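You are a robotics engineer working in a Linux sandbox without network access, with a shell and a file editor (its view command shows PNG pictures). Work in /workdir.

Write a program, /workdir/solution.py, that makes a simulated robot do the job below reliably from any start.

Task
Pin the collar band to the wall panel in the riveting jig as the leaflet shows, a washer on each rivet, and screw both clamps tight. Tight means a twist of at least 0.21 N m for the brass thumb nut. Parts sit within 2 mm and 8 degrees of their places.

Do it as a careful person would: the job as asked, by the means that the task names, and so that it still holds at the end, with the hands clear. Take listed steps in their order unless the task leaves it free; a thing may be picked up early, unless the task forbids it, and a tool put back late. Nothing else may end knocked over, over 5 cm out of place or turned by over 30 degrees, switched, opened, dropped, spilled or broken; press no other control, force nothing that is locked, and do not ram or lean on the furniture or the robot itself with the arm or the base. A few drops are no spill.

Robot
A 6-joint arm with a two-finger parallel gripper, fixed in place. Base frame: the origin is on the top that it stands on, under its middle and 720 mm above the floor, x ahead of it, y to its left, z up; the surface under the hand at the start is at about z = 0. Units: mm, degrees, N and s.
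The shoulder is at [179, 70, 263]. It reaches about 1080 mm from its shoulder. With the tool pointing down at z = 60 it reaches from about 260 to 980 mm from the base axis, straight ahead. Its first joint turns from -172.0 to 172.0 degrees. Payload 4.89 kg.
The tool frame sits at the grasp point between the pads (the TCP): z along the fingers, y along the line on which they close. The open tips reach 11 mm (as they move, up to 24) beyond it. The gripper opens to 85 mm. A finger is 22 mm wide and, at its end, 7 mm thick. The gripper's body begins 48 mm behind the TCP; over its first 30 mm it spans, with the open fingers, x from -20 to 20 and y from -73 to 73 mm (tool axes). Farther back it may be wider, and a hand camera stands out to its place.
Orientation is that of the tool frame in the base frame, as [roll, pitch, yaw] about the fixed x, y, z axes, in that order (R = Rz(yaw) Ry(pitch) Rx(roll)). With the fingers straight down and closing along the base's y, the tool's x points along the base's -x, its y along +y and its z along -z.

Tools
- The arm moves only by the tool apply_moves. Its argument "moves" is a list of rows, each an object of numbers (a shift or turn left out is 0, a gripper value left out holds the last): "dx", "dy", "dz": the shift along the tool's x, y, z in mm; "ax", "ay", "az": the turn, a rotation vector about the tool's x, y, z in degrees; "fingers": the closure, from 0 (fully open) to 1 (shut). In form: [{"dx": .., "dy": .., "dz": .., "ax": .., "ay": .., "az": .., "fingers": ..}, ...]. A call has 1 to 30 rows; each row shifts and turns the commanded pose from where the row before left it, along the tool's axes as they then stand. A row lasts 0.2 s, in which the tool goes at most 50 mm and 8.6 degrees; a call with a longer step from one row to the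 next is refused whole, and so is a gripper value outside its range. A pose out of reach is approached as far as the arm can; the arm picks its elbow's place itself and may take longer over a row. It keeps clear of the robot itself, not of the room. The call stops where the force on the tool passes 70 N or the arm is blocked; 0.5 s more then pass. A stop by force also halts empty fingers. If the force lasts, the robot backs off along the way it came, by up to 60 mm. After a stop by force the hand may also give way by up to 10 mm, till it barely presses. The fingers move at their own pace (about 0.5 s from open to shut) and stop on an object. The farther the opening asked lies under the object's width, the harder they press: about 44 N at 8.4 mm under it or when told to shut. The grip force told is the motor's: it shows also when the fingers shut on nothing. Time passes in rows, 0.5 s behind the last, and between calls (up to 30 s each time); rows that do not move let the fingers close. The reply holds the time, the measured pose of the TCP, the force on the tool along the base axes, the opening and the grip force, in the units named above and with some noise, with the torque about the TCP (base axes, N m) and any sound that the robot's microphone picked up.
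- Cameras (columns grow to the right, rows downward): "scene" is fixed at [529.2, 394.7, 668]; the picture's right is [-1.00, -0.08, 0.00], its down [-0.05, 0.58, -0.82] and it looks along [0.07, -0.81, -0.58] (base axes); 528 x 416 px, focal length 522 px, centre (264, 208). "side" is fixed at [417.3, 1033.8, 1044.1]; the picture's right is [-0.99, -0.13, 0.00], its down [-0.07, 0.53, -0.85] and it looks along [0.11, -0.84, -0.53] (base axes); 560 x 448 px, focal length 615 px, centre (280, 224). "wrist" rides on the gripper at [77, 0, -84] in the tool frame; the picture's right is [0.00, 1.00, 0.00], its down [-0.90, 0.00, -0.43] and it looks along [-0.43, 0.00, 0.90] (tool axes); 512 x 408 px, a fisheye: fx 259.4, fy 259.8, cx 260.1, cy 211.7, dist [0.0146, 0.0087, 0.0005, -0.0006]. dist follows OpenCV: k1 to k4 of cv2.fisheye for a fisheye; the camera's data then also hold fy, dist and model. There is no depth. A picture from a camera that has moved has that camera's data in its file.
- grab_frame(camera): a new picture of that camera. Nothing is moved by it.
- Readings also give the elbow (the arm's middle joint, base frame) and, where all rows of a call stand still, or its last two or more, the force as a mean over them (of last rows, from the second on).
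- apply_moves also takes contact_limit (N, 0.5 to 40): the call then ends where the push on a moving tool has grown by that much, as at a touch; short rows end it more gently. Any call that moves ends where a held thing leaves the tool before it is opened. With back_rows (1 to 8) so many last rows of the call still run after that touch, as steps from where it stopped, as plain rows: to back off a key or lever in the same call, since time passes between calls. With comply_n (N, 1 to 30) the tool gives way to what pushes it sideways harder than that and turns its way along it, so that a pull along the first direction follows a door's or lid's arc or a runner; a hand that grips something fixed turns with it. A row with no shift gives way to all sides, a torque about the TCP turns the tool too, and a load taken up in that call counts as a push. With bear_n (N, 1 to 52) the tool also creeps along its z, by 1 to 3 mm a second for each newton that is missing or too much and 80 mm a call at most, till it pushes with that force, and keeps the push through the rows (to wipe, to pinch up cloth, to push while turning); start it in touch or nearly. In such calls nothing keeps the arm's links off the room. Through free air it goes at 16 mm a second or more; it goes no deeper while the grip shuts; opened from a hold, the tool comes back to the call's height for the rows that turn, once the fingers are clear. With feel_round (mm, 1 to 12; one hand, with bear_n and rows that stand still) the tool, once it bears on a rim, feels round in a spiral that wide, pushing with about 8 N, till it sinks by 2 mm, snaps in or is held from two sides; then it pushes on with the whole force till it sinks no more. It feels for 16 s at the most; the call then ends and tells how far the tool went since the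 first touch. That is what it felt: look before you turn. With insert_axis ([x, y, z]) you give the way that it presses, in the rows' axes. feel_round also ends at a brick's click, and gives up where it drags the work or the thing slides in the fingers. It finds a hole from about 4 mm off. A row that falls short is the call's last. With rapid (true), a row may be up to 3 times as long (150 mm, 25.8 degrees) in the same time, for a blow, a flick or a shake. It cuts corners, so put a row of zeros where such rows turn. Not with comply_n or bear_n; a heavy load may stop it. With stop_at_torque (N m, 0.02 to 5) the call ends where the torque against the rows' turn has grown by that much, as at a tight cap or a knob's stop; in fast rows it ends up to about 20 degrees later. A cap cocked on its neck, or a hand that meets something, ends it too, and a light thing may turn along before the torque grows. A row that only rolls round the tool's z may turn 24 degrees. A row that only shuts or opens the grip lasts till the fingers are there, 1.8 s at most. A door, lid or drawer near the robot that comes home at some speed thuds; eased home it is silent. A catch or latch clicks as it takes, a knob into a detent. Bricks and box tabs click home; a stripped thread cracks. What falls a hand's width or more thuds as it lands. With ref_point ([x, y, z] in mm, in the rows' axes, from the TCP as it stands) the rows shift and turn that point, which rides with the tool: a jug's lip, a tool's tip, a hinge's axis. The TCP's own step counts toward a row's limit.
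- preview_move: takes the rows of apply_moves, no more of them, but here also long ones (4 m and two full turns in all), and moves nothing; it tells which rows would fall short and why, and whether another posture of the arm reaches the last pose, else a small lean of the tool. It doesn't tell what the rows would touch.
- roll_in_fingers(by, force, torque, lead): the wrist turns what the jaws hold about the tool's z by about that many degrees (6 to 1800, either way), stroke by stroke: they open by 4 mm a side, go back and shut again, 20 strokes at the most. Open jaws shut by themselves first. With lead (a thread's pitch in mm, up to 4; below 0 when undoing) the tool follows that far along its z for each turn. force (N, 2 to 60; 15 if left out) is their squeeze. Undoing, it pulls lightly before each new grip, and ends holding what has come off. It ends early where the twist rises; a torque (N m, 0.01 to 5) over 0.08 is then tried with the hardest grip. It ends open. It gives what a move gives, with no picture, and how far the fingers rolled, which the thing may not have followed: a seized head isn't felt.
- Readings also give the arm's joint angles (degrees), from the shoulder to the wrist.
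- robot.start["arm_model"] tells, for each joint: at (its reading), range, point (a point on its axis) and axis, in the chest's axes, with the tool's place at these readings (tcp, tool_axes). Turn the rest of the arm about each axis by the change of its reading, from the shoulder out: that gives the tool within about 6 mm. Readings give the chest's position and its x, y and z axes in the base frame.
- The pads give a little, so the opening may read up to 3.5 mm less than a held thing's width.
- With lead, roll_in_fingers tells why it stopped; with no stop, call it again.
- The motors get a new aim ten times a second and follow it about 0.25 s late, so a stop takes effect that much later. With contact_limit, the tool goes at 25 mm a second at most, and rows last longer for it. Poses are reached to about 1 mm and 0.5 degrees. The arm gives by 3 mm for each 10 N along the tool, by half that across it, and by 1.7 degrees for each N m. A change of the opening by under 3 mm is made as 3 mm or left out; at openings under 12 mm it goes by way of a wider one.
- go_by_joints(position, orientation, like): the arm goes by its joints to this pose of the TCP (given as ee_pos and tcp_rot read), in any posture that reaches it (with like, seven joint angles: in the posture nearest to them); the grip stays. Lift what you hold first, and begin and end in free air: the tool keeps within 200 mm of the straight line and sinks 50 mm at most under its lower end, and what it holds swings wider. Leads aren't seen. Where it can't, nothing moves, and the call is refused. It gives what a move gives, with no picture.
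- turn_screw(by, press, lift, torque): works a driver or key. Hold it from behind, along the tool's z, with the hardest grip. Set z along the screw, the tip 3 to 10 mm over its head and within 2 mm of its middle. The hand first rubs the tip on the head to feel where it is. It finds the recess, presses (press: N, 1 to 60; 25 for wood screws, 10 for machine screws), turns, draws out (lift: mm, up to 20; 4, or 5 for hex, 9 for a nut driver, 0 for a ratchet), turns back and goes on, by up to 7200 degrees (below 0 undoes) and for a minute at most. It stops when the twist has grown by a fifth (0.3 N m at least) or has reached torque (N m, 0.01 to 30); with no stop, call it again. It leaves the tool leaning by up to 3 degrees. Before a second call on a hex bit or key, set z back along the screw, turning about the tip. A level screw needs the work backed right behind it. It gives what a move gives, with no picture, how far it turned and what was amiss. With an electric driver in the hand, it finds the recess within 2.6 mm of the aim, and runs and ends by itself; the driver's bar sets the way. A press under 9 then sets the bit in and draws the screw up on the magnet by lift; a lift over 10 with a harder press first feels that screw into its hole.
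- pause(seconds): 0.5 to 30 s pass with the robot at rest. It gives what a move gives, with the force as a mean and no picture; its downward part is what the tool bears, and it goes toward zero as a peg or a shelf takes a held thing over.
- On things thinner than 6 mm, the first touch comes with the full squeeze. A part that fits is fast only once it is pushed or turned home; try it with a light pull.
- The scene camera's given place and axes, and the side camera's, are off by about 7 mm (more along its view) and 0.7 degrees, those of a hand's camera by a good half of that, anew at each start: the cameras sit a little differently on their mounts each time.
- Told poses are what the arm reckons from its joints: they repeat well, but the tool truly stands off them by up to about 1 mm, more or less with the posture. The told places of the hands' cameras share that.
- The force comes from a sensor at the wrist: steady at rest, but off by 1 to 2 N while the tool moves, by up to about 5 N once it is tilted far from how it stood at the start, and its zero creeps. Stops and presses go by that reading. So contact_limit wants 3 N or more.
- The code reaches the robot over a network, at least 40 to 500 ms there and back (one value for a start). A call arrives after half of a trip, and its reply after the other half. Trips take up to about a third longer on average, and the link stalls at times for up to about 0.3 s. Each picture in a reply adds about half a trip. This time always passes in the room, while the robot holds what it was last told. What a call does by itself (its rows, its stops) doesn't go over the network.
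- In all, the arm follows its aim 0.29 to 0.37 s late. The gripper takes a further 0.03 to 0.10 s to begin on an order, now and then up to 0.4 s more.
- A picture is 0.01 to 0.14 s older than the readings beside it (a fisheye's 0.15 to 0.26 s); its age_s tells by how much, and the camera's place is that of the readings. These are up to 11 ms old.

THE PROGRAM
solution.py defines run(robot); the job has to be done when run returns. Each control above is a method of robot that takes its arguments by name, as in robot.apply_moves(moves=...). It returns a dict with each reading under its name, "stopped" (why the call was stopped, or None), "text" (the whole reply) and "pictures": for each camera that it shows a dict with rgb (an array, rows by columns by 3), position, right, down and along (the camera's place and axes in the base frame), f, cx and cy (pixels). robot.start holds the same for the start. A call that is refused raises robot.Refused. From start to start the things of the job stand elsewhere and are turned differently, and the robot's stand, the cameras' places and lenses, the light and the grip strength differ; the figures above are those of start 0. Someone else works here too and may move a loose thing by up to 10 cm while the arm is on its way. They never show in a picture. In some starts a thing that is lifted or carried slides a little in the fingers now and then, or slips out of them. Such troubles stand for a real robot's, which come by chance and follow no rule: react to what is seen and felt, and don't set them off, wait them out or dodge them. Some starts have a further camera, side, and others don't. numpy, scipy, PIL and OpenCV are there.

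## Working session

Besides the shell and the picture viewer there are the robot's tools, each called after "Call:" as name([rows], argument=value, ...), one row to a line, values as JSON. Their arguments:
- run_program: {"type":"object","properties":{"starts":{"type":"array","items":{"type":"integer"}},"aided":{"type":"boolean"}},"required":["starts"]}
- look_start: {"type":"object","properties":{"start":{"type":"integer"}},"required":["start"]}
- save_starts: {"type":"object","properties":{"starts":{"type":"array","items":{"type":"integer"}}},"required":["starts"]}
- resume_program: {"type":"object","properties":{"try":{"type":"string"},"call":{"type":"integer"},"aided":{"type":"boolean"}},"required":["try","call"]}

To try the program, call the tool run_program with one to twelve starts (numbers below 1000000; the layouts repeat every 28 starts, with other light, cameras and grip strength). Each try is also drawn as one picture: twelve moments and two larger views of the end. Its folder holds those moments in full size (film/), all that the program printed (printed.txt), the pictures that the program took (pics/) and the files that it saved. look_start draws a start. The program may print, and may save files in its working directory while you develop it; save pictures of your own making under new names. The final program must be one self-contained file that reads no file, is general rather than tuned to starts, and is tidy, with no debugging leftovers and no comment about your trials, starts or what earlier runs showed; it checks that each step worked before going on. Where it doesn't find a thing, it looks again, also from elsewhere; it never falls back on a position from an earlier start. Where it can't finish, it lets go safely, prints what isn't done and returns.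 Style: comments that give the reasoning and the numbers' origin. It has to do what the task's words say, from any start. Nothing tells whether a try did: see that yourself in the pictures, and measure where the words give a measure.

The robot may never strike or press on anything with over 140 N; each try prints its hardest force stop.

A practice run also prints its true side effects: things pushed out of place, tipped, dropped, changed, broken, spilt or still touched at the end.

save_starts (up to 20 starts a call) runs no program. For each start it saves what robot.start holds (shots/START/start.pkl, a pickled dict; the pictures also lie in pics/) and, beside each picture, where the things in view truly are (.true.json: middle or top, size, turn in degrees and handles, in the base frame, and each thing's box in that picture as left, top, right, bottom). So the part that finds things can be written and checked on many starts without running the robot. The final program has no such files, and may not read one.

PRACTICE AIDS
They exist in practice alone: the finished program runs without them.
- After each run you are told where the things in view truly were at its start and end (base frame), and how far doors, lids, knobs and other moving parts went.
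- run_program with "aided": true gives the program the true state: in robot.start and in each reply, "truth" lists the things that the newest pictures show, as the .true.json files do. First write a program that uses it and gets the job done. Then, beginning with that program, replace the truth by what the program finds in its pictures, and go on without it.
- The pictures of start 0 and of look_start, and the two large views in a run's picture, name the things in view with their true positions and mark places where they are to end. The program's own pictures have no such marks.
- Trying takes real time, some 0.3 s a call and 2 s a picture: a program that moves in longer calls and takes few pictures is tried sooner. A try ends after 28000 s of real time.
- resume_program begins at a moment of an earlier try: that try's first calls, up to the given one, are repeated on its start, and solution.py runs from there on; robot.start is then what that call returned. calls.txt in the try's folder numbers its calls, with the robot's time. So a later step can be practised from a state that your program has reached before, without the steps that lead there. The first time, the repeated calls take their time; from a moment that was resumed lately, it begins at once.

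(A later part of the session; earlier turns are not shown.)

```bash
cd /workdir && cat src/80_job.py src/45_parts.py
```

```text
# ---------------------------------------------------------------------------
# The job
# ---------------------------------------------------------------------------

TRIES = 14   # for one part; a lying one takes up to three without any mishap


def seats(board):
    """The leaflet's steps in their order: each part as it sits when it is in place."""
    return ([Thing(RIVET, board @ shift(x, 0, POCKET_FLOOR)) for x in POCKETS]
            + [Thing(PANEL, board @ shift(z=JIG_TOP)), Thing(BAND, board @ shift(z=JIG_TOP + SHEET))]
            + [Thing(WASHER, board @ shift(x, 0, JIG_TOP + 2 * SHEET)) for x in POCKETS]
            + [Thing(CLAMP, board @ shift(x, 0, JIG_TOP) @ turn(Z * heading((-x, 0)))) for x in STUDS]
            + [Thing(NUT, board @ shift(x, 0, JIG_TOP + CLAMP_HIGH)) for x in STUDS])


class Job(Hand):
    def __init__(self, robot):
        super().__init__(robot)
        self.steps = []
        self.focus = None   # the place of the part that is being worked on
        self.tried = []     # the places of all earlier ones: a part that is still there is tried later, or otherwise

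    @property
    def open_steps(self):
        return [step for step in self.steps if step not in self.seated]

    def on_jig(self, thing):
        return inside(carry(inverse(self.board) @ thing.pose, thing.shape.edge)[:, :2], (JIG.box[0][:2], JIG.box[1][:2]), 0).any()

    def tried_at(self, thing):
        return sum(np.linalg.norm(place - thing.middle) < 15 for place in self.tried)

    def choose(self, shape):
        """The part to take next: whatever lies in the way on the jig, else the likeliest of that shape."""
        for look in range(3):
            wanted = [t for t in self.loose if t.shape is shape or self.on_jig(t)]
            if wanted:
                return max(wanted, key=lambda t: 3 * self.on_jig(t) + t.fit + t.rests - t.tilt / 100 - self.tried_at(t))
            note("survey", look)
            self.scan(self.survey(SURVEYS[1 - look % 2]), self.board[:3, 3], 900)
        raise Trouble(f"no loose {shape.name} is to be seen")

    def advance(self, step):
        """Brings a part to the step's seat, or to a spot where it can be taken better."""
        thing = self.choose(step.shape)
        self.focus, self.touched = thing.middle, False
        skipped = self.tried_at(thing)
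        self.tried.append(thing.middle)
        thing = self.inspect(thing)
        options = list(itertools.islice(plans(self, thing, step.pose if thing.shape is step.shape else None), skipped + 1))
        if not options:
            raise Trouble(f"the fingers have no room at the {thing.shape.name}")
        plan = options[skipped % len(options)]
        note("==", thing.shape.name, np.round(carry(inverse(self.board), thing.middle), 1), round(thing.tilt), thing.info, plan.final, plan.pinch.cost, round(np.degrees(np.arcsin(plan.hand[2, 0]))))
        self.take(thing, plan)
        if not plan.final:
            self.set_down(plan.goal)
            return
        self.insert(plan.goal)
        if step.shape is NUT:
            self.screw(step.pose)   # its turns and its torque show that it sits
        self.release()
        if step.shape is not NUT and not self.is_there(step, [self.picture()]):
            raise Trouble(f"the {step.shape.name} does not sit in its place")
        self.seated.append(step)

    def is_there(self, step, views):
        """Do these views show the part in its seat, or else two closer ones?"""
        return self.sits(step, views) or self.sits(step, self.two_views(step.middle, 170))

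    def two_views(self, point, distance, **options):
        views = []
        for _ in range(2):
            views += filter(None, [self.look_at(point, distance, views, **options)])
        return views

    def review(self):
        """Looks at the jig from two sides. Which of the next seats are taken, are the rivets and washers
        that lie open still there, and does anything lie about?"""
        middle = carry(self.board, OVER_JIG)
        views = self.two_views(middle, 190, sights=[(12, 0), (-5, 0)], yaws=(90, 270))
        for step in [s for s in self.open_steps if s.shape is self.open_steps[0].shape is not NUT]:
            if self.sits(step, views):
                self.seated.append(step)
        topmost = RIVET if all(thing.shape is RIVET for thing in self.seated) else WASHER
        for step in [s for s in self.seated if s.shape is topmost]:
            if not self.is_there(step, views):
                self.seated.remove(step)
        self.scan(views, middle, 190)

    def let_go(self):
        """Puts back what the hand holds, and lifts it clear."""
        if self.holds():
            self.arm.lift(HOVER)
            self.set_down(self.origin)
        elif self.load or self.arm.pose[2, 3] < 90:
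            self.load = None
            self.arm.open_to(min(max(self.arm.gap + 6, 13), 85))
            self.arm.lift(HOVER)

    def recover(self):
        """Empties the hand and looks round the part that gave trouble; if that may have changed the jig, at that too."""
        self.let_go()
        self.scan(self.two_views(self.focus, 230, sights=[(8, 0)]), self.focus, 150)
        if self.touched or np.linalg.norm(self.focus - carry(self.board, OVER_JIG)) < 130:
            self.review()

    def assemble(self):
        self.find_board()
        self.steps, self.focus = seats(self.board), carry(self.board, OVER_JIG)
        tries, shaken = collections.Counter(), False
        while self.open_steps:
            step = self.open_steps[0]
            tries[step] += 1
            if tries[step] > TRIES:
                raise Trouble(f"{TRIES} tries did not bring a {step.shape.name} to its place")
            try:
                if shaken:
                    self.recover()
                    shaken = False
                if step in self.open_steps[:1]:
                    self.advance(step)
                if not self.open_steps or step.shape is RIVET and self.open_steps[0].shape is PANEL:
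                    self.review()
            except Trouble as trouble:
                note("TROUBLE", trouble)
                shaken = True


def run(robot):
    job = Job(robot)
    try:
        job.assemble()
    except Trouble as trouble:
        print("Stopped:", trouble)
        print("Not in place:", ", ".join(step.shape.name for step in job.open_steps) or "all parts")
        try:
            job.let_go()
        except Trouble as trouble:
            print("The hand could not get clear:", trouble)
            robot.apply_moves(moves=[{"fingers": 0.5}])


# ---------------------------------------------------------------------------
# Finding loose parts: colour says roughly where and how they lie, edges say exactly
# ---------------------------------------------------------------------------

# A tint is log(R/G), log(B/G) and log(G), each less the board's, which takes out the light and the
# camera's cast. Each material's pixels lie along lines between two tints, within a range of
# brightness. Glare draws the metals towards white, the mirrored bench makes them olive, and deep
# shadow has no tint at all.
TINTS = [(COPPER, (0.21, -0.15), (0.44, -0.28), -2.0, 1.5), (COPPER, (0.04, 0.06), (0.21, -0.15), 0.42, 1.5),
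         (COPPER, (0.07, -0.04), (0.20, -0.21), 0.42, 1.5), (COPPER, (0.14, -0.30), (0.30, -0.25), -2.0, -0.3),
         (BRASS, (0.03, -0.30), (0.12, -0.65), -2.0, 0.0), (BRASS, (0.12, -0.62), (0.36, -0.67), -2.0, 1.5),
         (BRASS, (0.16, -0.32), (0.28, -0.60), -2.0, 1.5), (BRASS, (0.08, 0.02), (0.16, -0.32), 0.5, 1.5),
         (RED, (0.45, -0.02), (1.00, -0.14), -2.0, 0.5),
         (BLACK, (0.05, 0.05), (0.30, 0.02), -3.0, 0.0), (BLACK, (0.00, 0.00), (0.06, 0.06), -3.0, -0.9),
         (GROUND, (0.00, 0.00), (-0.10, -0.08), -0.7, 0.5),
         (STEEL, (0.00, 0.00), (0.12, -0.04), -1.5, 1.5), (STEEL, (0.03, 0.07), (0.10, -0.02), 0.2, 1.5),
         (WOOD, (0.00, 0.00), (0.24, -0.21), -1.5, 1.5)]


def take_tint(view, board, things):
    """Works out a view's tints, from the colour that the bare board has in it."""
    spots = carry(board, flat_grid(np.arange(-410, 411, 8.0), np.arange(-105, 176, 8.0), BOARD_TOP).reshape(-1, 3))
    spots = spots[view.shows(spots, things)]
    smooth = cv2.GaussianBlur(view.rgb, (0, 0), 0.7)
    grey = np.median(sample(smooth, view.project(spots)), 0) if len(spots) > 10 else np.median(smooth[view.open > 0], 0)
    r, g, b = np.moveaxis(np.log((smooth / grey + 0.07) / 1.07), -1, 0)
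    view.tint = np.stack([r - g, b - g, g], -1).astype(np.float32)


def evidence(view, rays, things):
    """For a grid of rays: the depth of what is known, and how far (-1 to 1) each colour shows beyond that."""
    pixels = view.project(view.eye + rays)
    a, b, bright = np.moveaxis(sample(view.tint, pixels), -1, 0)
    unlike = np.full((len(ANY_COLOUR), *a.shape), np.inf, np.float32)
    for colour, (a0, b0), (a1, b1), low, high in TINTS:
        k = np.clip(((a - a0) * (a1 - a0) + (b - b0) * (b1 - b0)) / ((a1 - a0) ** 2 + (b1 - b0) ** 2), 0, 1)
        off = np.hypot(a - a0 - k * (a1 - a0), b - b0 - k * (b1 - b0)) + 0.3 * np.abs(bright - np.clip(bright, low, high))
        unlike[colour] = np.minimum(unlike[colour], off)
    depth, expected = np.full(a.shape, np.inf), np.zeros(unlike.shape, bool)
    expected[GROUND] = True
    for thing in things:
        entry = thing.entry(view.eye, rays.reshape(-1, 3)).reshape(a.shape)
        depth = np.minimum(depth, entry)
        if thing.shape.colours and np.isfinite(entry).any():
            expected[list(thing.shape.colours)] |= grown(np.isfinite(entry), 2) > 0
    usual = np.where(expected, unlike, np.inf).min(0)
    own = np.maximum(unlike[:GROUND] - 0.012 * ~expected[:GROUND], 0)
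    shown = np.clip(1.5 * (usual - own) / (usual + own + 0.02) - (own - own.min(0)) / 0.05, -1, 1)
    is_open = sample(view.open, pixels) > 0.99
    return np.where(is_open, depth, 0), shown * is_open


def blobs(view, things):
    """Patches of unexplained colour: (the shapes that it may be, about where, area in square mm)."""
    rays = view.rays(flat_grid(*[np.arange(0, n, 2.0) for n in view.open.shape[::-1]], 0.0)[..., :2])
    depth, shown = evidence(view, rays, things)
    for colour, least, shapes in ((COPPER, 25, (RIVET, WASHER)), (BRASS, 100, (NUT,)), (BLACK, 150, (CLAMP,))):
        mask = (shown[colour] > 0.4) & (depth < 450) & (rays[..., 2] < -0.45)
        labels, count = ndimage.label(mask | (colour == BLACK) & (shown[RED] > 0.4) & (depth < 450))
        for label, window in enumerate(ndimage.find_objects(labels), 1):
            pixels = labels[window] == label
            far, ray = np.median(depth[window][pixels]), unit(rays[window][pixels].mean(0))
            area = pixels.sum() * (2 * far / view.focal[0]) ** 2
            if area > least:
                yield SHEETS if colour == COPPER and area > 900 else shapes, view.eye + ray * (far - 6), area


class Patch:
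    """The evidence round a point, as a small pinhole picture in which many poses are quickly scored."""

    SIZE = 96

    def __init__(self, view, point, radius, things):
        self.camera = pose(view.eye, bend(Z, point - view.eye)[:3, :3])
        self.distance = np.linalg.norm(point - view.eye)
        self.focal = self.SIZE / 2 * self.distance / radius
        rays = unit(flat_grid(*[np.arange(self.SIZE) - self.SIZE / 2 + 0.5] * 2, self.focal))
        depth, shown = evidence(view, rays @ self.camera[:3, :3].T, things)
        self.depth = (depth * rays[..., 2]).astype(np.float32)
        self.depth[[0, -1]] = self.depth[:, [0, -1]] = 0
        self.shown = shown.astype(np.float32)

    def score(self, shape, places, axes):
        """For each pose of the shape's middle: the evidence under its skin, and the area in view."""
        axes = (self.camera[:3, :3].T @ axes).astype(np.float32)
        places = carry(inverse(self.camera), places).astype(np.float32)
        x, y, z = np.moveaxis(axes @ (shape.skin - shape.middle).T.astype(np.float32) + places[..., None], 1, 0)
        facing = np.maximum(-(unit(places)[:, None] @ axes)[:, 0] @ shape.normal.T.astype(np.float32), 0)
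        row, column = (np.clip(v * (self.focal / z) + self.SIZE / 2, 0, self.SIZE - 1).astype(np.intp) for v in (y, x))
        cell = row * self.SIZE + column
        facing *= (z < self.depth.ravel()[cell] + 2) * (self.distance / z) ** 2
        return np.array([np.sum(facing * self.shown.ravel()[cell + shape.paint * self.SIZE ** 2], 1), facing.sum(1)]) * shape.area


def search_poses(shape, patches, seed, level):
    """Poses near the seed that cover most of the shape's colours and least else: score, share, thing.

    There is one for each way of resting and, for the small parts, one at any tilt."""
    random = np.random.default_rng(0)
    results = []
    for rest in shape.rests + (() if shape in SHEETS else (None,)):
        if rest is None:
            axes = Rotation.random(700, random).as_matrix()
            places = seed + random.normal(0, 3, (700, 3))
        else:
            axes = Rotation.from_euler("yz", [(rest, yaw) for yaw in random.uniform(0, 360, 600)], degrees=True).as_matrix()
            places = seed + random.normal(0, 1, (600, 3)) * (4 + shape.radius / 6, 4 + shape.radius / 6, 3)
        for spread in (2 + shape.radius / 8) * 0.74 ** np.arange(11 if rest is None else 9):
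            score, area = np.sum([patch.score(shape, places, axes) for patch in patches], axis=0)
            lowest = places[:, 2] + (axes[:, 2] @ (shape.corners - shape.middle).T).min(1)
            # A faint pull towards the surface settles what a single view leaves open.
            best = np.argsort(0.1 * shape.radius * np.abs(lowest - level) - score)[:20]
            found = Thing(shape, pose(places[best[0]], axes[best[0]]) @ shift(*-shape.middle))
            result = score[best[0]], score[best[0]] / (area[best[0]] + 1), found
            steps = random.normal(0, spread, (20, 14, 6)) * (np.arange(14) > 0)[:, None]
            twists = steps[..., 3:].reshape(-1, 3) / shape.radius * ((1.5, 1.5, 1.5) if rest is None else (0, 0, 1.5))
            places = (places[best, None] + steps[..., :3]).reshape(-1, 3)
            axes = Rotation.from_rotvec(twists).as_matrix() @ np.repeat(axes[best], 14, 0)
        results.append(result)
    return sorted(results, key=lambda result: -result[0])


def rivals(thing, patches, count):
    """Other attitudes at the thing's place, 25 degrees apart, that cover the colours nearly as well."""
    axes = Rotation.random(1500, np.random.default_rng(0)).as_matrix()
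    score = np.sum([patch.score(thing.shape, np.tile(thing.middle, (len(axes), 1)), axes)[0] for patch in patches], axis=0)
    for _ in range(count):
        best = axes[score.argmax()]
        score[axes[:, :, 2] @ best[:, 2] > np.cos(np.radians(25))] = -np.inf
        yield Thing(thing.shape, pose(thing.middle, best) @ shift(*-thing.shape.middle))


def unspun(thing):
    """A round part's spin can't be seen; this takes the one that leaves its y axis level."""
    if not thing.shape.round:
        return thing
    up = thing.pose[:3, 2] * (-1 if thing.shape is WASHER and thing.tilt > 90 else 1)   # a washer has no underside
    return Thing(thing.shape, shift(*thing.middle) @ turn(Z * heading(up)) @ turn(Y * angle(up, Z)) @ shift(*-thing.shape.middle))


def tops_under(thing, others):
    """The heights of the level tops under a thing."""
    spots = carry(thing.pose, thing.shape.middle + 0.6 * (thing.shape.edge - thing.shape.middle))
    return [carry(other.pose, s.high)[:, 2].mean() for other in others if other.tilt < 1
            for s in other.shape.solids
            if np.any(s.distance(carry(inverse(other.pose), spots) * (1, 1, 0) + (0, 0, s.box[1][2])) < 0.5)]


def hover(thing, others):
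    """How far a thing floats off everything else; below zero where it sinks into something."""
    points = carry(thing.pose, thing.shape.edge)
    return min(other.shape.distance(carry(inverse(other.pose), points)).min() for other in others)


def rested(thing, others):
    """The poses near a thing's in which it would rest on a level top."""
    shape = thing.shape
    for rest in shape.rests:
        lying = turn(Z * heading(thing.pose[:3, 2 if 45 < rest < 135 else 0])) @ turn(Y * rest)
        if angle(lying[:3, 2], thing.pose[:3, 2]) < 25:
            resting = shift(*thing.middle) @ lying @ shift(*-shape.middle)
            lowest = carry(resting, shape.corners)[:, 2].min()
            for top in np.unique(np.round(tops_under(Thing(shape, resting), others), 1)):
                if abs(top - lowest) < 4 + shape.radius / 12:
                    yield Thing(shape, raised(resting, top - lowest))


def refine(starts, views, others, tries):
    """Fits a part to its edges from each of some poses, then from poses near the best one so far.

    A pose counts less if it floats or sinks in, and more if it rests on a level top."""
    shape, random = starts[0].shape, np.random.default_rng(0)
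    others = [other for other in others if other.shape not in TRIM]
    near = [other for other in others if starts[0].gap_to(other, 30) < 30] or others
    reaches = (10, 6, 4, 3, 2, 1.5) if shape in SHEETS else (6, 4, 3, 2, 1.5)
    jolt = (10, 3, 0, 0, 0, 1) if shape in SHEETS else (1.2, 1.2, 1.2, 10, 10, 4)
    best = -np.inf, None
    for attempt in range(len(starts) + tries):
        if attempt < len(starts):
            start = unspun(starts[attempt])
        else:
            start = best[1].nudged(random.normal(0, jolt))
            start = unspun(Thing(shape, raised(start.pose, -np.clip(hover(start, near), -5, 5))))
        free, share = fit_thing(start, views, others, (2, 2, 2, 6, 6, 0 if shape.round else 6), reaches)
        fits = [(unspun(free), share, False)]
        fits += [(*fit_level(flat, views, others, reaches), True) for flat in rested(start if shape in SHEETS else fits[0][0], near)]
        for fitted, share, rests in fits:
            merit = share + 0.1 * rests - 0.05 * max(abs(hover(fitted, near)) - 1, 0)
            if merit > best[0]:
                best = merit, Thing(shape, fitted.pose, share, rests)
        if best[1].rests and best[1].tilt < 10 and best[1].fit > (0.78 if shape in SHEETS else 0.65):
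            break
    return best[1]


def fit_level(thing, views, others, reaches=(4, 3, 2, 1.5)):
    """Fits a thing that may only slide and turn on the level."""
    def moved(n):
        return Thing(thing.shape, shift(*thing.middle) @ nudge(n) @ shift(*-thing.middle) @ thing.pose)

    upright = thing.shape.round and abs(thing.pose[2, 2]) > 0.99
    numbers, shares = fit_edges(lambda n: [(moved(n), v, v.camera, others) for v in views],
                                (2, 2, 0, 0, 0, 0 if upright else 5), reaches)
    return moved(numbers), np.mean(shares)


def identify(shapes, seed, views, known, tries):
    """The part near the seed that colours and edges bear out best, or None."""
    patches = [Patch(view, seed, 1.5 * shapes[0].radius + 16, known) for view in views]
    level = seed[2] - min(thing.entry(seed, -Z[None])[0] for thing in known)
    best = 0.0, None
    for shape in shapes:
        results = search_poses(shape, patches, seed, level)
        score, share, _ = results[0]
        if share > 0.5 and score > 0.1 * len(shape.skin) * shape.area:
            # A sheet covers the same ground when it is turned end for end; only its edges tell.
            starts = [thing for other_score, _, thing in results if other_score > 0.7 * score]
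            starts += [starts[0].nudged((0, 0, 0, 0, 0, 180))] if shape in SHEETS else rivals(starts[0], patches, tries)
            fitted = refine(starts, views, known, tries)
            fitted.info = (round(score), round(float(share), 2), round(float(fitted.fit), 2), fitted.rests, len(views))
            if fitted.fit > 0.4 and score * fitted.fit ** 2 > best[0]:
                best = score * fitted.fit ** 2, fitted
    return best[1]


def find_parts(views, known, wanted, tries):
    """The parts that the views show beside the known things, at places for which wanted() holds.

    The sheets come first, since they would pass for any number of small copper parts."""
    found, tried = [], []
    for sheets, view in itertools.product((True, False), views):
        for shapes, seed, _ in sorted(blobs(view, known + found), key=lambda blob: -blob[2]):
            if (shapes is SHEETS) != sheets or not wanted(seed):
                continue
            if any(s == shapes and np.linalg.norm(seed - p) < 6 for s, p in tried):
                continue
            tried.append((shapes, seed))
            near = [v for v in views if v is view or v.shows(seed[None], ())[0]]
            thing = identify(shapes, seed, sorted(near, key=lambda v: np.linalg.norm(v.eye - seed))[:4], known + found, tries)
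            if thing:
                found.append(thing)
    return found
```

```bash
cd /workdir && cat src/30_view.py src/35_fit.py src/40_board.py; cat build.sh dev/trace.py dev/lib.py dev/sub.py dev/preview.py
```

```text
# ---------------------------------------------------------------------------
# Pictures
# ---------------------------------------------------------------------------

class View:
    """A picture with its camera: x to the right, y down, z along the view."""

    def __init__(self, picture, hand=None, gap=85.0, mount=np.eye(4)):
        self.rgb = picture["rgb"].astype(np.float32)
        self.light = (self.rgb / 255) ** 1.5 + 0.002   # on this scale a blurred edge stays where it is
        u, _, vt = np.linalg.svd(np.column_stack([picture[k] for k in ("right", "down", "along")]))
        self.told = pose(picture["position"], u @ vt)
        self.focal = np.array([picture["f"], picture.get("fy", picture["f"])])
        self.centre = np.array([picture["cx"], picture["cy"]])
        self.dist = np.array(picture["dist"]) if picture.get("model") == "fisheye" else None
        self.hand, self.gap, self.tint = hand, gap, None
        self.mount(mount)

    @property
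    def eye(self):
        return self.camera[:3, 3]

    def mount(self, error):
        """Sets the camera off its told place, and marks with 1 in open where it sees the room."""
        self.camera = self.told @ error
        self.open = np.zeros(self.rgb.shape[:2], np.float32)
        self.open[4:-4, 4:-4] = 1
        if self.dist is not None:   # the fisheye's corners are black from 61 degrees on
            self.open[np.hypot(*(np.indices(self.open.shape)[::-1] - self.centre[:, None, None])) > 1.04 * self.focal[0]] = 0
        if self.hand is not None:
            fingers = np.zeros(self.open.shape, np.uint8)
            for solid in hand_shape(round(self.gap)).solids[:10]:
                outline = np.round(self.project(carry(self.hand, solid.corners))).astype(np.int32)
                cv2.fillConvexPoly(fingers, cv2.convexHull(outline), 1)
            self.open *= 1 - grown(fingers, 3 if error[:3, 3].any() else 14)   # wider while the error is unknown

    def project(self, points, camera=None):
        p = carry(inverse(self.camera if camera is None else camera), points)
        if self.dist is None:
            return p[..., :2] / np.maximum(p[..., 2:], 1e-3) * self.focal + self.centre
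        r = np.hypot(p[..., 0], p[..., 1]) + 1e-9
        theta = np.arctan2(r, p[..., 2])
        spread = theta * np.polyval([*self.dist[::-1], 1], np.minimum(theta, 1.6) ** 2)
        return p[..., :2] * (spread / r)[..., None] * self.focal + self.centre

    def rays(self, pixels):
        """The directions in which pixels of the hand's fisheye look."""
        p = (pixels - self.centre) / self.focal
        theta = spread = np.linalg.norm(p, axis=-1, keepdims=True)
        for _ in range(4):
            theta = spread / np.polyval([*self.dist[::-1], 1], theta ** 2)
        return np.concatenate([unit(p) * np.sin(theta), np.cos(theta)], -1) @ self.camera[:3, :3].T

    def shows(self, points, things):
        seen = sample(self.open, self.project(points)) > 0.99
        for thing in things:
            if seen.any():
                seen[seen] = ~thing.hides(points[seen], self.eye)
        return seen


def grown(mask, margin):
    return cv2.dilate(mask.astype(np.uint8), cv2.getStructuringElement(cv2.MORPH_ELLIPSE, (2 * margin + 1,) * 2))


def sample(image, pixels):
    """Bilinear values of an image at an array of pixel positions."""
    flat = pixels.reshape(-1, 2).astype(np.float32)
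    padded = np.resize(flat, (len(flat) // 1024 + 1, 1024, 2))   # remap takes 32767 a side at most
    values = cv2.remap(image, padded, None, cv2.INTER_LINEAR, borderMode=cv2.BORDER_REPLICATE)
    return values.reshape(-1, *image.shape[2:])[:len(flat)].reshape(pixels.shape[:-1] + image.shape[2:])


# ---------------------------------------------------------------------------
# Fitting shapes to the edges in pictures
# ---------------------------------------------------------------------------

def visible_edges(thing, view, others):
    """The indices of those edge points of a thing that the view should show."""
    shape = thing.shape
    rays = carry(inverse(thing.pose), view.eye) - shape.edge
    front_a, front_b = np.sum(rays * shape.face_a, 1) > 0, np.sum(rays * shape.face_b, 1) > 0
    chosen = np.flatnonzero((front_a != front_b) | (front_a & shape.crease))
    return chosen[view.shows(carry(thing.pose, shape.edge[chosen]), (thing, *others))]


def find_edges(view, points, directions, reach):
    """For each point of a line, the picture's edge up to reach pixels across it: place, normal, strength."""
    pixels = view.project(points)
    along = unit(view.project(points + 0.1 * directions) - pixels)
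    across = along[:, ::-1] * (1, -1)
    steps = np.arange(-reach - 1, reach + 1.01, 0.5)
    strips = (pixels[:, None, None] + steps[:, None, None] * across[:, None, None]
              + np.array([-1, 0, 1.0])[:, None] * along[:, None, None])
    profile = sample(view.light, strips).mean(2)
    slope = np.linalg.norm(profile[:, 2:] - profile[:, :-2], axis=-1) / np.linalg.norm(profile.mean(1, keepdims=True), axis=-1)
    slope = ndimage.gaussian_filter1d(slope, 1, axis=1, mode="nearest")
    before, here, after, steps = slope[:, :-2], slope[:, 1:-1], slope[:, 2:], steps[2:-2]
    peaks = here * (here >= np.maximum(before, after)) * np.exp(-(steps / reach) ** 2)
    best = np.arange(len(points)), peaks.argmax(1)
    fraction = (before - after)[best] / np.minimum((before - 2 * here + after)[best], -1e-9)
    offset = steps[best[1]] + 0.25 * np.clip(fraction, -1, 1)
    return pixels + offset[:, None] * across, across, peaks[best]


def fit_edges(arrange, slack, reaches):
    """Adjusts some numbers, zero give or take slack, till the shapes' edges lie on the pictures'.

    arrange(numbers) lists (thing, view, camera pose, what may hide the thing). Returns the numbers
    and, for each entry of that list, the share of its edge points that an edge bears out."""
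    slack = np.asarray(slack, float)
    free, numbers = np.flatnonzero(slack), np.zeros(len(slack))
    for reach in reaches:
        matches = []
        for thing, view, camera, others in arrange(numbers):
            view.camera = camera
            chosen = visible_edges(thing, view, others)
            points = thing.shape.edge[chosen]
            matches.append((points, *find_edges(view, carry(thing.pose, points),
                                                thing.shape.direction[chosen] @ thing.pose[:3, :3].T, reach)))

        def misses(trial):
            return [np.sum((view.project(carry(thing.pose, points), camera) - pixels) * across, 1)
                    for (thing, view, camera, _), (points, pixels, across, _) in zip(arrange(trial), matches)]

        # Steps of a few per cent in brightness are grain. Neighbouring points err alike, so
        # each counts as good to half a pixel only.
        trust = np.concatenate([np.clip(m[3] / 0.04 - 0.5, 0, 1) for m in matches]) / 0.5 ** 2
        miss = np.concatenate(misses(numbers))
        rates = np.column_stack([(np.concatenate(misses(numbers + 0.01 * np.eye(len(slack))[i])) - miss) / 0.01 for i in free])
        step = np.zeros(len(free))
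        for scale in (reach, reach / 2, reach / 3, reach / 3):
            weighted = rates.T * trust / (1 + ((miss + rates @ step) / scale) ** 2) ** 2
            step = -np.linalg.solve(weighted @ rates + np.diag(slack[free] ** -2),
                                    weighted @ miss + numbers[free] / slack[free] ** 2)
        numbers[free] += step
    return numbers, [np.sum((np.abs(miss) < 0.8) & (m[3] > 0.03)) / max(len(miss), 8) for miss, m in zip(misses(numbers), matches)]


def fit_thing(thing, views, others, slack, reaches=(4, 3, 2, 2, 1.5)):
    """The thing moved onto its edges, and how well they fit. slack is along and about its own axes."""
    numbers, shares = fit_edges(lambda n: [(thing.nudged(n), v, v.camera, others) for v in views], slack, reaches)
    return thing.nudged(numbers), np.mean(shares)


# ---------------------------------------------------------------------------
# Finding the board
# ---------------------------------------------------------------------------

def flat_grid(xs, ys, z):
    return np.stack(np.broadcast_arrays(xs[None, :], ys[:, None], z), -1)


def board_map(points):
    """What greenness and redness say for a board at the origin: weights for both at each point."""
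    x, y = points[..., 0], points[..., 1]
    outside = np.maximum(np.abs(x) - 420, np.abs(y - 34) - 150)
    by_leaflet = (y > 200) & (x < -40)
    green = np.where(outside > 0, 1.0 * (outside < 50) * ~by_leaflet, np.where(outside > -50, -1.0, -0.3))
    jig = np.maximum(np.abs(x) - 155, np.abs(y - 17.5) - 57.5)
    sheets = (np.abs(x + 298) < 110) & ((np.abs(y - 107) < 42) | (np.abs(y - 1) < 17))
    return np.stack([green, 1.5 * (jig < 0) + 1.5 * sheets - 1.5 * (jig > 0) * (jig < 30) * ~sheets], -1)


def search_board(views, middle, reach, yaws, cell):
    """The board pose that fits the pictures best: a grey slab on green, the jig and the copper on it."""
    steps = np.arange(-reach - 520, reach + 520, cell)
    ground = flat_grid(middle[0] + steps, middle[1] + steps, 18.0)
    seen = np.zeros(ground.shape[:2] + (2,), np.float32)
    for view in views:
        pixels = view.project(ground)
        valid = (sample(view.open, pixels) > 0.5).astype(np.float32)
        r, g, b = np.moveaxis(np.log(sample(cv2.blur(view.rgb, (3, 3)), pixels) + 8), -1, 0)
        # The bench is about 0.2 greener than grey and the board 0.05, whatever the light's warmth.
        seen[..., 0] += valid * np.clip((g - (r + b) / 2 - 0.11) / 0.05, -1, 1)
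        around = cv2.blur(valid * (r - g), (int(200 / cell),) * 2) / (cv2.blur(valid, (int(200 / cell),) * 2) + 1e-3)
        seen[..., 1] += valid * np.clip((r - g - around) / 0.1, -1, 1)
    half = int(520 / cell)
    patch = flat_grid(*[np.arange(-half, half + 1) * cell] * 2, 0.0)
    best = -np.inf, None
    for yaw in yaws:
        score = cv2.matchTemplate(seen, board_map(carry(turn(-Z * yaw), patch)).astype(np.float32), cv2.TM_CCORR)
        row, column = np.unravel_index(score.argmax(), score.shape)
        if score.max() > best[0]:
            best = score.max(), shift(*ground[row + half, column + half, :2]) @ turn(Z * yaw)
    return best[1]


def search_leaflet(views, board):
    """The leaflet's place on the board's frame: where its lower and right edges are brighter inside than outside."""
    along, up = np.arange(6, 120, 6.0)[:, None], carry(turn(-X * 30), Z)
    rim, inward = np.vstack([-along * X, along * up]) + 6 * Z, np.vstack([0 * along + up, 0 * along - X])
    corners = flat_grid(np.arange(-100, -35, 1.0), np.arange(185, 240, 1.0), 0.0).reshape(-1, 1, 3)
    score = np.zeros(len(corners))
    for view in views:
        inner, outer = (view.project(carry(board, corners + rim + side * inward)) for side in (2, -2))
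        step = np.log(sample(view.light[..., 0], inner) / sample(view.light[..., 0], outer))
        score += np.sum(np.clip(step, -0.5, 0.5) * sample(view.open, inner) * sample(view.open, outer), 1)
    return shift(*corners[score.argmax(), 0])
#!/bin/sh
cd /workdir && cat src/*.py $1 > solution.py && python3 -c "import ast;ast.parse(open('solution.py').read())" && (python3 -m pyflakes solution.py 2>/dev/null | head)


import pickle,time,traceback,sys
LOG=[];SHOTS=[];CELL=[]
def note(*a):
    t=CELL[0].arm.state['time'] if CELL else 0
    LOG.append(f"{t:5.0f} c{NCALL[0]} p{len(SHOTS)} "+' '.join(str(x) for x in a).replace('np.float64','').replace('\n',' | '))
    open('log.txt','w').write('\n'.join(LOG)+'\n')
def _pack(t): return t and (t.shape.name,t.pose.copy())
NCALL=[0]
def _picture(self):
    if not CELL: CELL.append(self)
    g=self.robot.grab_frame(camera='wrist');p=g['pictures']['wrist'];NCALL[0]+=1;f=sys._getframe(1)
    th=f.f_locals.get('thing') if f.f_code.co_name=='take' else f.f_locals.get('step')
    SHOTS.append(dict(name=f.f_code.co_name,pic=p,hand=self.arm.pose,gap=self.arm.gap,mount=self.mount,board=self.board,leaflet=self.leaflet,truth=g.get('truth'),thing=_pack(th),call=NCALL[0],
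        load=_pack(self.load),loose=[_pack(t) for t in self.loose],seated=[_pack(t) for t in self.seated]))
    return View(p,self.arm.pose,self.arm.gap,self.mount)
Cell.picture=_picture
_call=Arm.call
def _counted(self,control,**k):
    NCALL[0]+=1;r=_call(self,control,**k)
    if r and 'as much as was asked' not in r or 'sound' in self.state['text']: note('STOP',r,self.gap,self.state['text'].split(']]')[-1][:150] if 'sound' in self.state['text'] else '')
    return r
Arm.call=_counted
def truth_off(cell,load):
    t=Thing(load.shape,cell.arm.pose@load.pose)
    c=[x for x in SHOTS[-1]['truth'] or [] if x['name'].endswith(load.shape.name)]
    if not c: return ''
    x=min(c,key=lambda x:np.linalg.norm(x['centre']-t.middle))
    return f"true {np.round(cell.arm.pose[:3,:3].T@(x['centre']-t.middle),1)} tilt {x['tilt']}/{t.tilt:.0f}"
_run=run
def run(robot):
    np.set_printoptions(suppress=True,linewidth=200)
    t0=time.time()
    try: _run(robot)
    except Exception: note(traceback.format_exc()[-900:]);print(traceback.format_exc()[-300:])
    pickle.dump(SHOTS,open('shots.pkl','wb'))
    print('seated',len(CELL[0].seated),'sim',round(CELL[0].arm.state['time']),'real',round(time.time()-t0),'pics',len(SHOTS),'troubles',sum('TROUBLE' in l for l in LOG))
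import glob,pickle,sys
for f in sorted(glob.glob('/workdir/src/*.py')): exec(compile(open(f).read(),f,'exec'))
def load(run):
    d=pickle.load(open(glob.glob(f'/workdir/runs/{run}*/data.pkl')[0],'rb'))
    vs={}
    for s in d['shots']:
        v=View(s['pic'],pose(s['pos'],Rotation.from_euler('xyz',s['rot'],degrees=True).as_matrix()),s['gap']);v.q=s['q'];vs[s['name']]=v
    return d,vs
def crop(v,P,r=40,k=6,label=None,marks=None):
    c=np.round(v.project(P)).astype(int)
    im=cv2.copyMakeBorder(v.rgb[:,:,::-1].astype(np.uint8),r+300,r+300,r+300,r+300,cv2.BORDER_CONSTANT)
    c=np.clip(c,-290,700)
    im=cv2.resize(im[c[1]+300:c[1]+2*r+300,c[0]+300:c[0]+2*r+300],(2*r*k,2*r*k),interpolation=cv2.INTER_CUBIC)
    for px,col in marks or []:
        for q in (px-c+r+0.5)*k-0.5:
            if np.abs(q).max()<1e4: cv2.circle(im,tuple(np.round(q*8).astype(int)),8,col,-1,cv2.LINE_AA,3)
    if label: cv2.putText(im,label,(3,14),0,0.5,(255,255,0),1)
    return im
def sheet(ims,n,name='/workdir/v/a.png'):
    ims=list(ims)+[np.zeros_like(ims[0])]*(-len(ims)%n)
    cv2.imwrite(name,np.vstack([np.hstack(ims[i:i+n]) for i in range(0,len(ims),n)]))
np.set_printoptions(suppress=True,linewidth=170)
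DATA=['009_start0','009_start5']+['010_start%d'%n for n in (3,22,6,8,21,12,1,17)]
def load2(run):
    exec(open('/workdir/dev/fake.py').read(),globals())
    d=pickle.load(open(f'/workdir/runs/{run}/data.pkl','rb'))
    cell=Cell(Fake(int(run.split('start')[1].split('_')[0])%28));cell.set_board(d['board']);cell.mount=d['mount']
    vs=[]
    for s in d['shots']:
        v=View(s['pic'],s['hand'],s['gap'],d['mount']);v.name=s['name'];v.truth=s['truth'];vs.append(v)
    p=[t for t in d['truth'] if 'panel' in t['name']][0]
    d['B']=shift(*p['centre'][:2])@turn(Z*p['yaw'])@shift(297,-107.7)
    return d,cell,vs
def recal(cell,vs):
    cell.calibrate(vs[:12],(5,3,2,1.5))
    for v in vs: v.mount(cell.mount)
SH={'rivet':RIVET,'nut':NUT,'clamp':CLAMP,'washer':WASHER,'panel':PANEL,'band':BAND}
def true_thing(t):
    s=SH[t['name'].split()[-1]]
    return Thing(s,shift(*t['centre'])@turn(Z*(t['yaw']+180*(s is CLAMP)))@(turn(Y*3.3) if s is CLAMP else np.eye(4))@shift(*-s.middle))
def report(found,truth,cell,d,only=None):
    out=[];left=list(found)
    for t in truth:
        k=t['name'].split()[-1]
        if k not in SH or (only and not only(t)): continue
        c=np.array(t['centre'])
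        m=[f for f in left if f.shape.name==k and np.linalg.norm(f.middle-c)<12]
        if not m: out.append(f"MISSED {k} {t['centre']} tilt {t['tilt']}");continue
        f=m[0];left.remove(f);e=f.middle-c
        if np.abs(e).max()>2.2 or abs(f.tilt-t['tilt'])>5 or (t['tilt']<4 and not f.info[3]): out.append(f"{k} {t['centre']} err {np.round(e,1)} tilt {f.tilt:.0f}/{t['tilt']} {f.info}")
    return out+[f"EXTRA {f.shape.name} {np.round(carry(inverse(cell.board),f.middle))} {f.info}" for f in left]
def overlay(v,things,others=(),col=(0,255,0)):
    return [(v.project(carry(t.pose,t.shape.edge[visible_edges(t,v,[o for o in others if o is not t])])),col) for t in things]
def shots(run):
    S=pickle.load(open(f'/workdir/runs/{run}/shots.pkl','rb'));out=[None]
    un=lambda t:t and Thing(SH[t[0]],t[1])
    for s in S:
        v=View(s['pic'],s['hand'],s['gap'],s['mount']);v.name=s['name'];v.truth=s['truth'];v.board=s['board'];v.thing=un(s['thing']);v.load=un(s['load'])
        v.loose=[un(t) for t in s['loose']];v.seated=[un(t) for t in s['seated']]
        v.fixtures=[] if v.board is None else [Thing(x,v.board@(s.get('leaflet',shift(-68,208)) if x is LEAFLET else np.eye(4))) for x in (BENCH, WALLS, LEAFLET, BOARD, JIG, POSTS, WOODWORK)];v.leaflet=s.get('leaflet',shift(-68,208))
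        v.held=v.load and Thing(v.load.shape,v.hand@v.load.pose);out.append(v)
    return out
def show(v,label,r=52,k=3,lines=True):
    ts=[t for t in (v.held,v.thing) if t];c=ts[0].middle if ts and ts[0].shape not in SHEETS else carry(v.hand,(0,0,35))
    al=v.fixtures+v.seated+ts
    return crop(v,c,r,k,label,overlay(v,ts,al)+overlay(v,v.fixtures[4:6],al,(255,0,255)) if lines else None)
def cell_at(run,v,cls=None):
    exec(open('/workdir/dev/fake.py').read(),globals())
    f=Fake(int(run.split('start')[1].split('_')[0])%28);c=(cls or Job)(f);c.leaflet=v.leaflet;c.set_board(v.board);c.mount=inverse(v.told)@v.camera
    c.loose=list(v.loose);c.seated=list(v.seated);c.load=v.load
    f.T=v.hand.copy();c.arm.state=dict(f.start,ee_pos=list(v.hand[:3,3]),tcp_rot=list(Rotation.from_matrix(v.hand[:3,:3]).as_euler('xyz',degrees=True)),finger_gap=v.gap)
    return c
def note(*a): pass
def truth_off(*a): return ''
def inb(c,p): return np.round(carry(inverse(c.board),p),1)
def sub(p,*pairs):
    s=open('/workdir/'+p).read()
    for a,b in pairs:
        assert a in s,(p,a)
        s=s.replace(a,b)
    open('/workdir/'+p,'w').write(s)

import pickle,time
def run(robot):
    arm=Arm(robot);r=np.random.default_rng(int(abs(robot.start['pictures']['wrist']['rgb'][:40,:40].astype(int).sum())))
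    arm.go(shift(560,-150,200)@hand_down(heading(arm.pose[:3,0])))
    def rows(poses):
        out,last=[],arm.pose
        for t in poses:
            step=inverse(last)@t;out.append(dict(zip(("dx","dy","dz","ax","ay","az"),map(float,(*step[:3,3],*turn_of(step))))));last=t
        return out
    R=[];t0=time.time()
    while len(R)<400 and time.time()-t0<400:
        a=np.radians(r.uniform(-75,10));d=r.uniform(260,560)
        t=shift(60+d*np.cos(a),d*np.sin(a),r.uniform(25,170))@hand_down(r.uniform(0,360),r.choice([0,0,20,-20,-34,35,42,48,55]))
        s=arm.solve(t)
        if s is None: continue
        mid=shift(560,-150,200)@hand_down(heading(t[:3,0]))
        p1=arm.path(arm.pose,mid);p2=arm.path(mid,t)
        if not p1 or not p2: continue
        poses=p1[4::5]+[mid]+p2[2::3]+[t]
        try: g=robot.preview_move(moves=rows(poses))
        except robot.Refused as e: g=dict(text='REFUSED '+str(e))
        if len(R)==0: print(g.keys())
        R.append((t,poses,{k:v for k,v in g.items() if k!='pictures'}))
    pickle.dump(R,open('prev.pkl','wb'));print(len(R),time.time()-t0)
```

```bash
cd /workdir && ls runs | tail -30 | tr '\n' ' '; ls runs/017*/ | head; cat dev/fake.py dev/smoke.py dev/randplan.py; cat tmp.py | head -60
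```

```text
012_start16 012_start5 013_start16 013_start18 014_start18 014_start5 014_start9 015_start28 015_start30 015_start31 015_start34 015_start35 015_start36 015_start38 015_start49 016_start58 016_start59 016_start60 016_start61 016_start67 016_start68 016_start69 016_start70 016_start71 016_start73 016_start76 016_start78 017_start32 017_start4 017_start60 runs/017_start32/:
calls.txt
film
film.png
pics
prev.pkl
printed.txt
solution.py

runs/017_start4/:
"""A kinematic stand-in for the robot, for catching plain errors before a run."""
import pickle,json,numpy as np
from scipy.spatial.transform import Rotation
class Fake:
    class Refused(Exception): pass
    def __init__(s,n):
        s.start=pickle.load(open(f'/workdir/shots/{n}/start.pkl','rb'))
        tr=json.load(open(f'/workdir/shots/{n}/pics/000_scene.true.json'));s.start['truth']=tr if isinstance(tr,list) else tr['things']
        s.st=dict(s.start);s.T=np.eye(4);s.T[:3,3]=s.st['ee_pos'];s.T[:3,:3]=Rotation.from_euler('xyz',s.st['tcp_rot'],degrees=True).as_matrix();s.T0=s.T.copy()
    def apply_moves(s,moves,**k):
        for m in moves:
            d=np.eye(4);d[:3,3]=[m.get(a,0) for a in('dx','dy','dz')];r=[m.get(a,0) for a in('ax','ay','az')]
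            assert np.linalg.norm(d[:3,3])<=50 and np.linalg.norm(r)<=8.6,m
            d[:3,:3]=Rotation.from_rotvec(r,degrees=True).as_matrix();s.T=s.T@d
            if 'fingers' in m: s.st['finger_gap']=85*(1-m['fingers'])
        s.st=dict(s.st,ee_pos=list(s.T[:3,3]),tcp_rot=list(Rotation.from_matrix(s.T[:3,:3]).as_euler('xyz',degrees=True)),time=s.st['time']+.2*len(moves)+.8)
        return s.st
    def grab_frame(s,camera):
        p=dict(s.start['pictures'][camera]);D=s.T@np.linalg.inv(s.T0)
        p['position']=D[:3,:3]@p['position']+D[:3,3]
        for k in('right','down','along'):p[k]=D[:3,:3]@p[k]
        return dict(pictures={camera:p})
exec(open('dev/lib.py').read())
import time
def note(*a): print('  ',*a) if a[0] in('load','roll','in') else 0
run='015_start28';V=shots(run)
done=set()
for i,v in enumerate(V):
    if v and v.name=='insert' and v.load.shape not in done:
        done.add(v.load.shape);c=cell_at(run,v);c.steps=seats(c.board)
        c.seated=[s for s in c.steps if any(np.allclose(s.pose,t.pose) for t in v.seated)]
        c.pinch=min(PINCHES[v.load.shape],key=lambda p:np.linalg.norm(carry(c.load.pose,p.point)[:2])+0.01*p.cost);c.empty_gap=v.gap-.4
        c.picture=lambda:v;f=c.robot;f.st['finger_gap']=v.gap;f.st['stopped']=None;step=c.open_steps[0]
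        n=[0]
        def roll(by,**k):
            n[0]+=1;f.st=dict(f.st,**{'fingers rolled':by if n[0]<4 else 5,'stopped':None if n[0]<4 else 'twist'});return f.st
        f.roll_in_fingers=roll
        goal=v.hand@v.load.pose;goal=raised(goal,step.pose[2,3]-goal[2,3]+WASHER_DROP*(step.shape is WASHER))
        print(step.shape.name);t=time.time();c.insert(goal)
        if step.shape is NUT: c.screw(step.pose)
        c.release();c.focus=step.middle;c.touched=True
        if step.shape in(RIVET,NUT): c.recover()
        print(round(time.time()-t,1),len(c.seated))
c=cell_at(run,V[13]);it=iter(V[1:13]);c.picture=lambda:next(it);c.mount=np.eye(4);c.loose=[];c.arm.state=c.robot.start;c.robot.T=c.robot.T0.copy();c.leaflet=shift(-45,190)
c.robot.start['pictures']['wrist']
c.find_board();print(c.leaflet[:3,3],[t.shape.name for t in c.loose])
exec(open('dev/lib.py').read());exec(open('dev/fake.py').read())
import time
from multiprocessing import Pool
STANDS=[(754,-743,135),(683,-813,135),(1058,-293,180),(1058,-193,180),(1058,-143,180),(1058,-93,180),(393,-142,-90)]
def chain(cell,th,seat):
    txt=''
    for k in range(4):
        t=time.time();p=next(plans(cell,th,seat),None);dt=time.time()-t
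        if p is None: return txt+f' NONE {dt:.0f}s',False
        pit=lambda h:round(np.degrees(np.arcsin(h[2,0])))
        txt+=f" [c{p.pinch.cost:.0f} p{pit(p.hand)}>{pit(p.goal@inverse(th.pose)@p.hand)} {dt:.0f}s]"
        cell.loose.remove(th)
        if p.final: return txt,True
        g=p.goal
        if angle(g[:3,2],Z)<30: g=shift(*g[:2,3],carry(g,th.shape.corners)[:,2].min())@turn(Z*heading(g[:3,0]))
        th=Thing(th.shape,g);cell.loose.append(th)
    return txt+' LOOP',False
def one(a):
    seed,fixed=a
    r=np.random.default_rng(seed);st=STANDS[seed%7 if not fixed else fixed[0]]
    cell=Cell(Fake(0));cell.leaflet=shift(-69,213);cell.set_board(shift(*st[:2])@turn(Z*st[2])@shift(297,-107.7))
    cell.loose=[Thing(PANEL,cell.board@shift(-298,80,20)),Thing(BAND,cell.board@shift(-298,5,20))]+[Thing(WASHER,cell.board@shift(x,4.5,24)) for x in PEGS]
    shape,rest=KIND
    while 1:
        x,y,yaw=fixed[1:] if fixed else (r.uniform(-100,440),r.uniform(-140,225),r.uniform(0,360))
        on=abs(x)<420 and -116<y<184
        t=shift(x,y,0)@turn(Z*yaw)@turn(Y*rest)@shift(*-shape.middle);t=raised(t,12*on-carry(t,shape.corners)[:,2].min())
        th=Thing(shape,cell.board@t)
        up=Thing(shape,raised(th.pose,1.5))
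        if fixed or all(up.gap_to(o,1)>=.9 for o in cell.things) and (not on or -110<y<178 and x<414): break
    cell.loose.append(th)
    txt,ok=chain(cell,th,[s for s in seats(cell.board) if s.shape is shape][0].pose)
    return ok,f"{seed} st{st} ({x:.0f},{y:.0f},{yaw:.0f}){txt}"
KIND=SH[sys.argv[1]],float(sys.argv[2])
jobs=[(n,None) for n in range(int(sys.argv[3]))]+([(0,(2,-54,209,89)),(0,(0,19,212.5,87)),(0,(6,287,202.7,30))] if KIND[0] is RIVET else [])
with Pool(2) as p: R=p.map(one,jobs,1)
print(sum(r[0] for r in R),'of',len(R));print('\n'.join([r[1] for r in R if not r[0]][:14]+['..']+[r[1] for r in R[-6:]]))
exec(open('dev/lib.py').read())
for run,i,foc in (('016_start70',44,(321.4,77.4,16.5)),('016_start76',106,(123,0,51)),('016_start60',36,(437,-5,4.5))):
    V=shots(run);v=V[i];c=cell_at(run,v)
    def travel(t):
        legs=c.route(t);print(run,np.round(t[:3,3]),[np.round(c.arm.solve(p,0)[0][[0,2]]).tolist() for p in sum(legs,[])][::2])
    c.travel=travel;c.picture=lambda:v
    c.look_at(carry(c.board,foc),230,[v],sights=[(8,0)])
    c.look_at(carry(c.board,foc),230,[],sights=[(8,0)])
```

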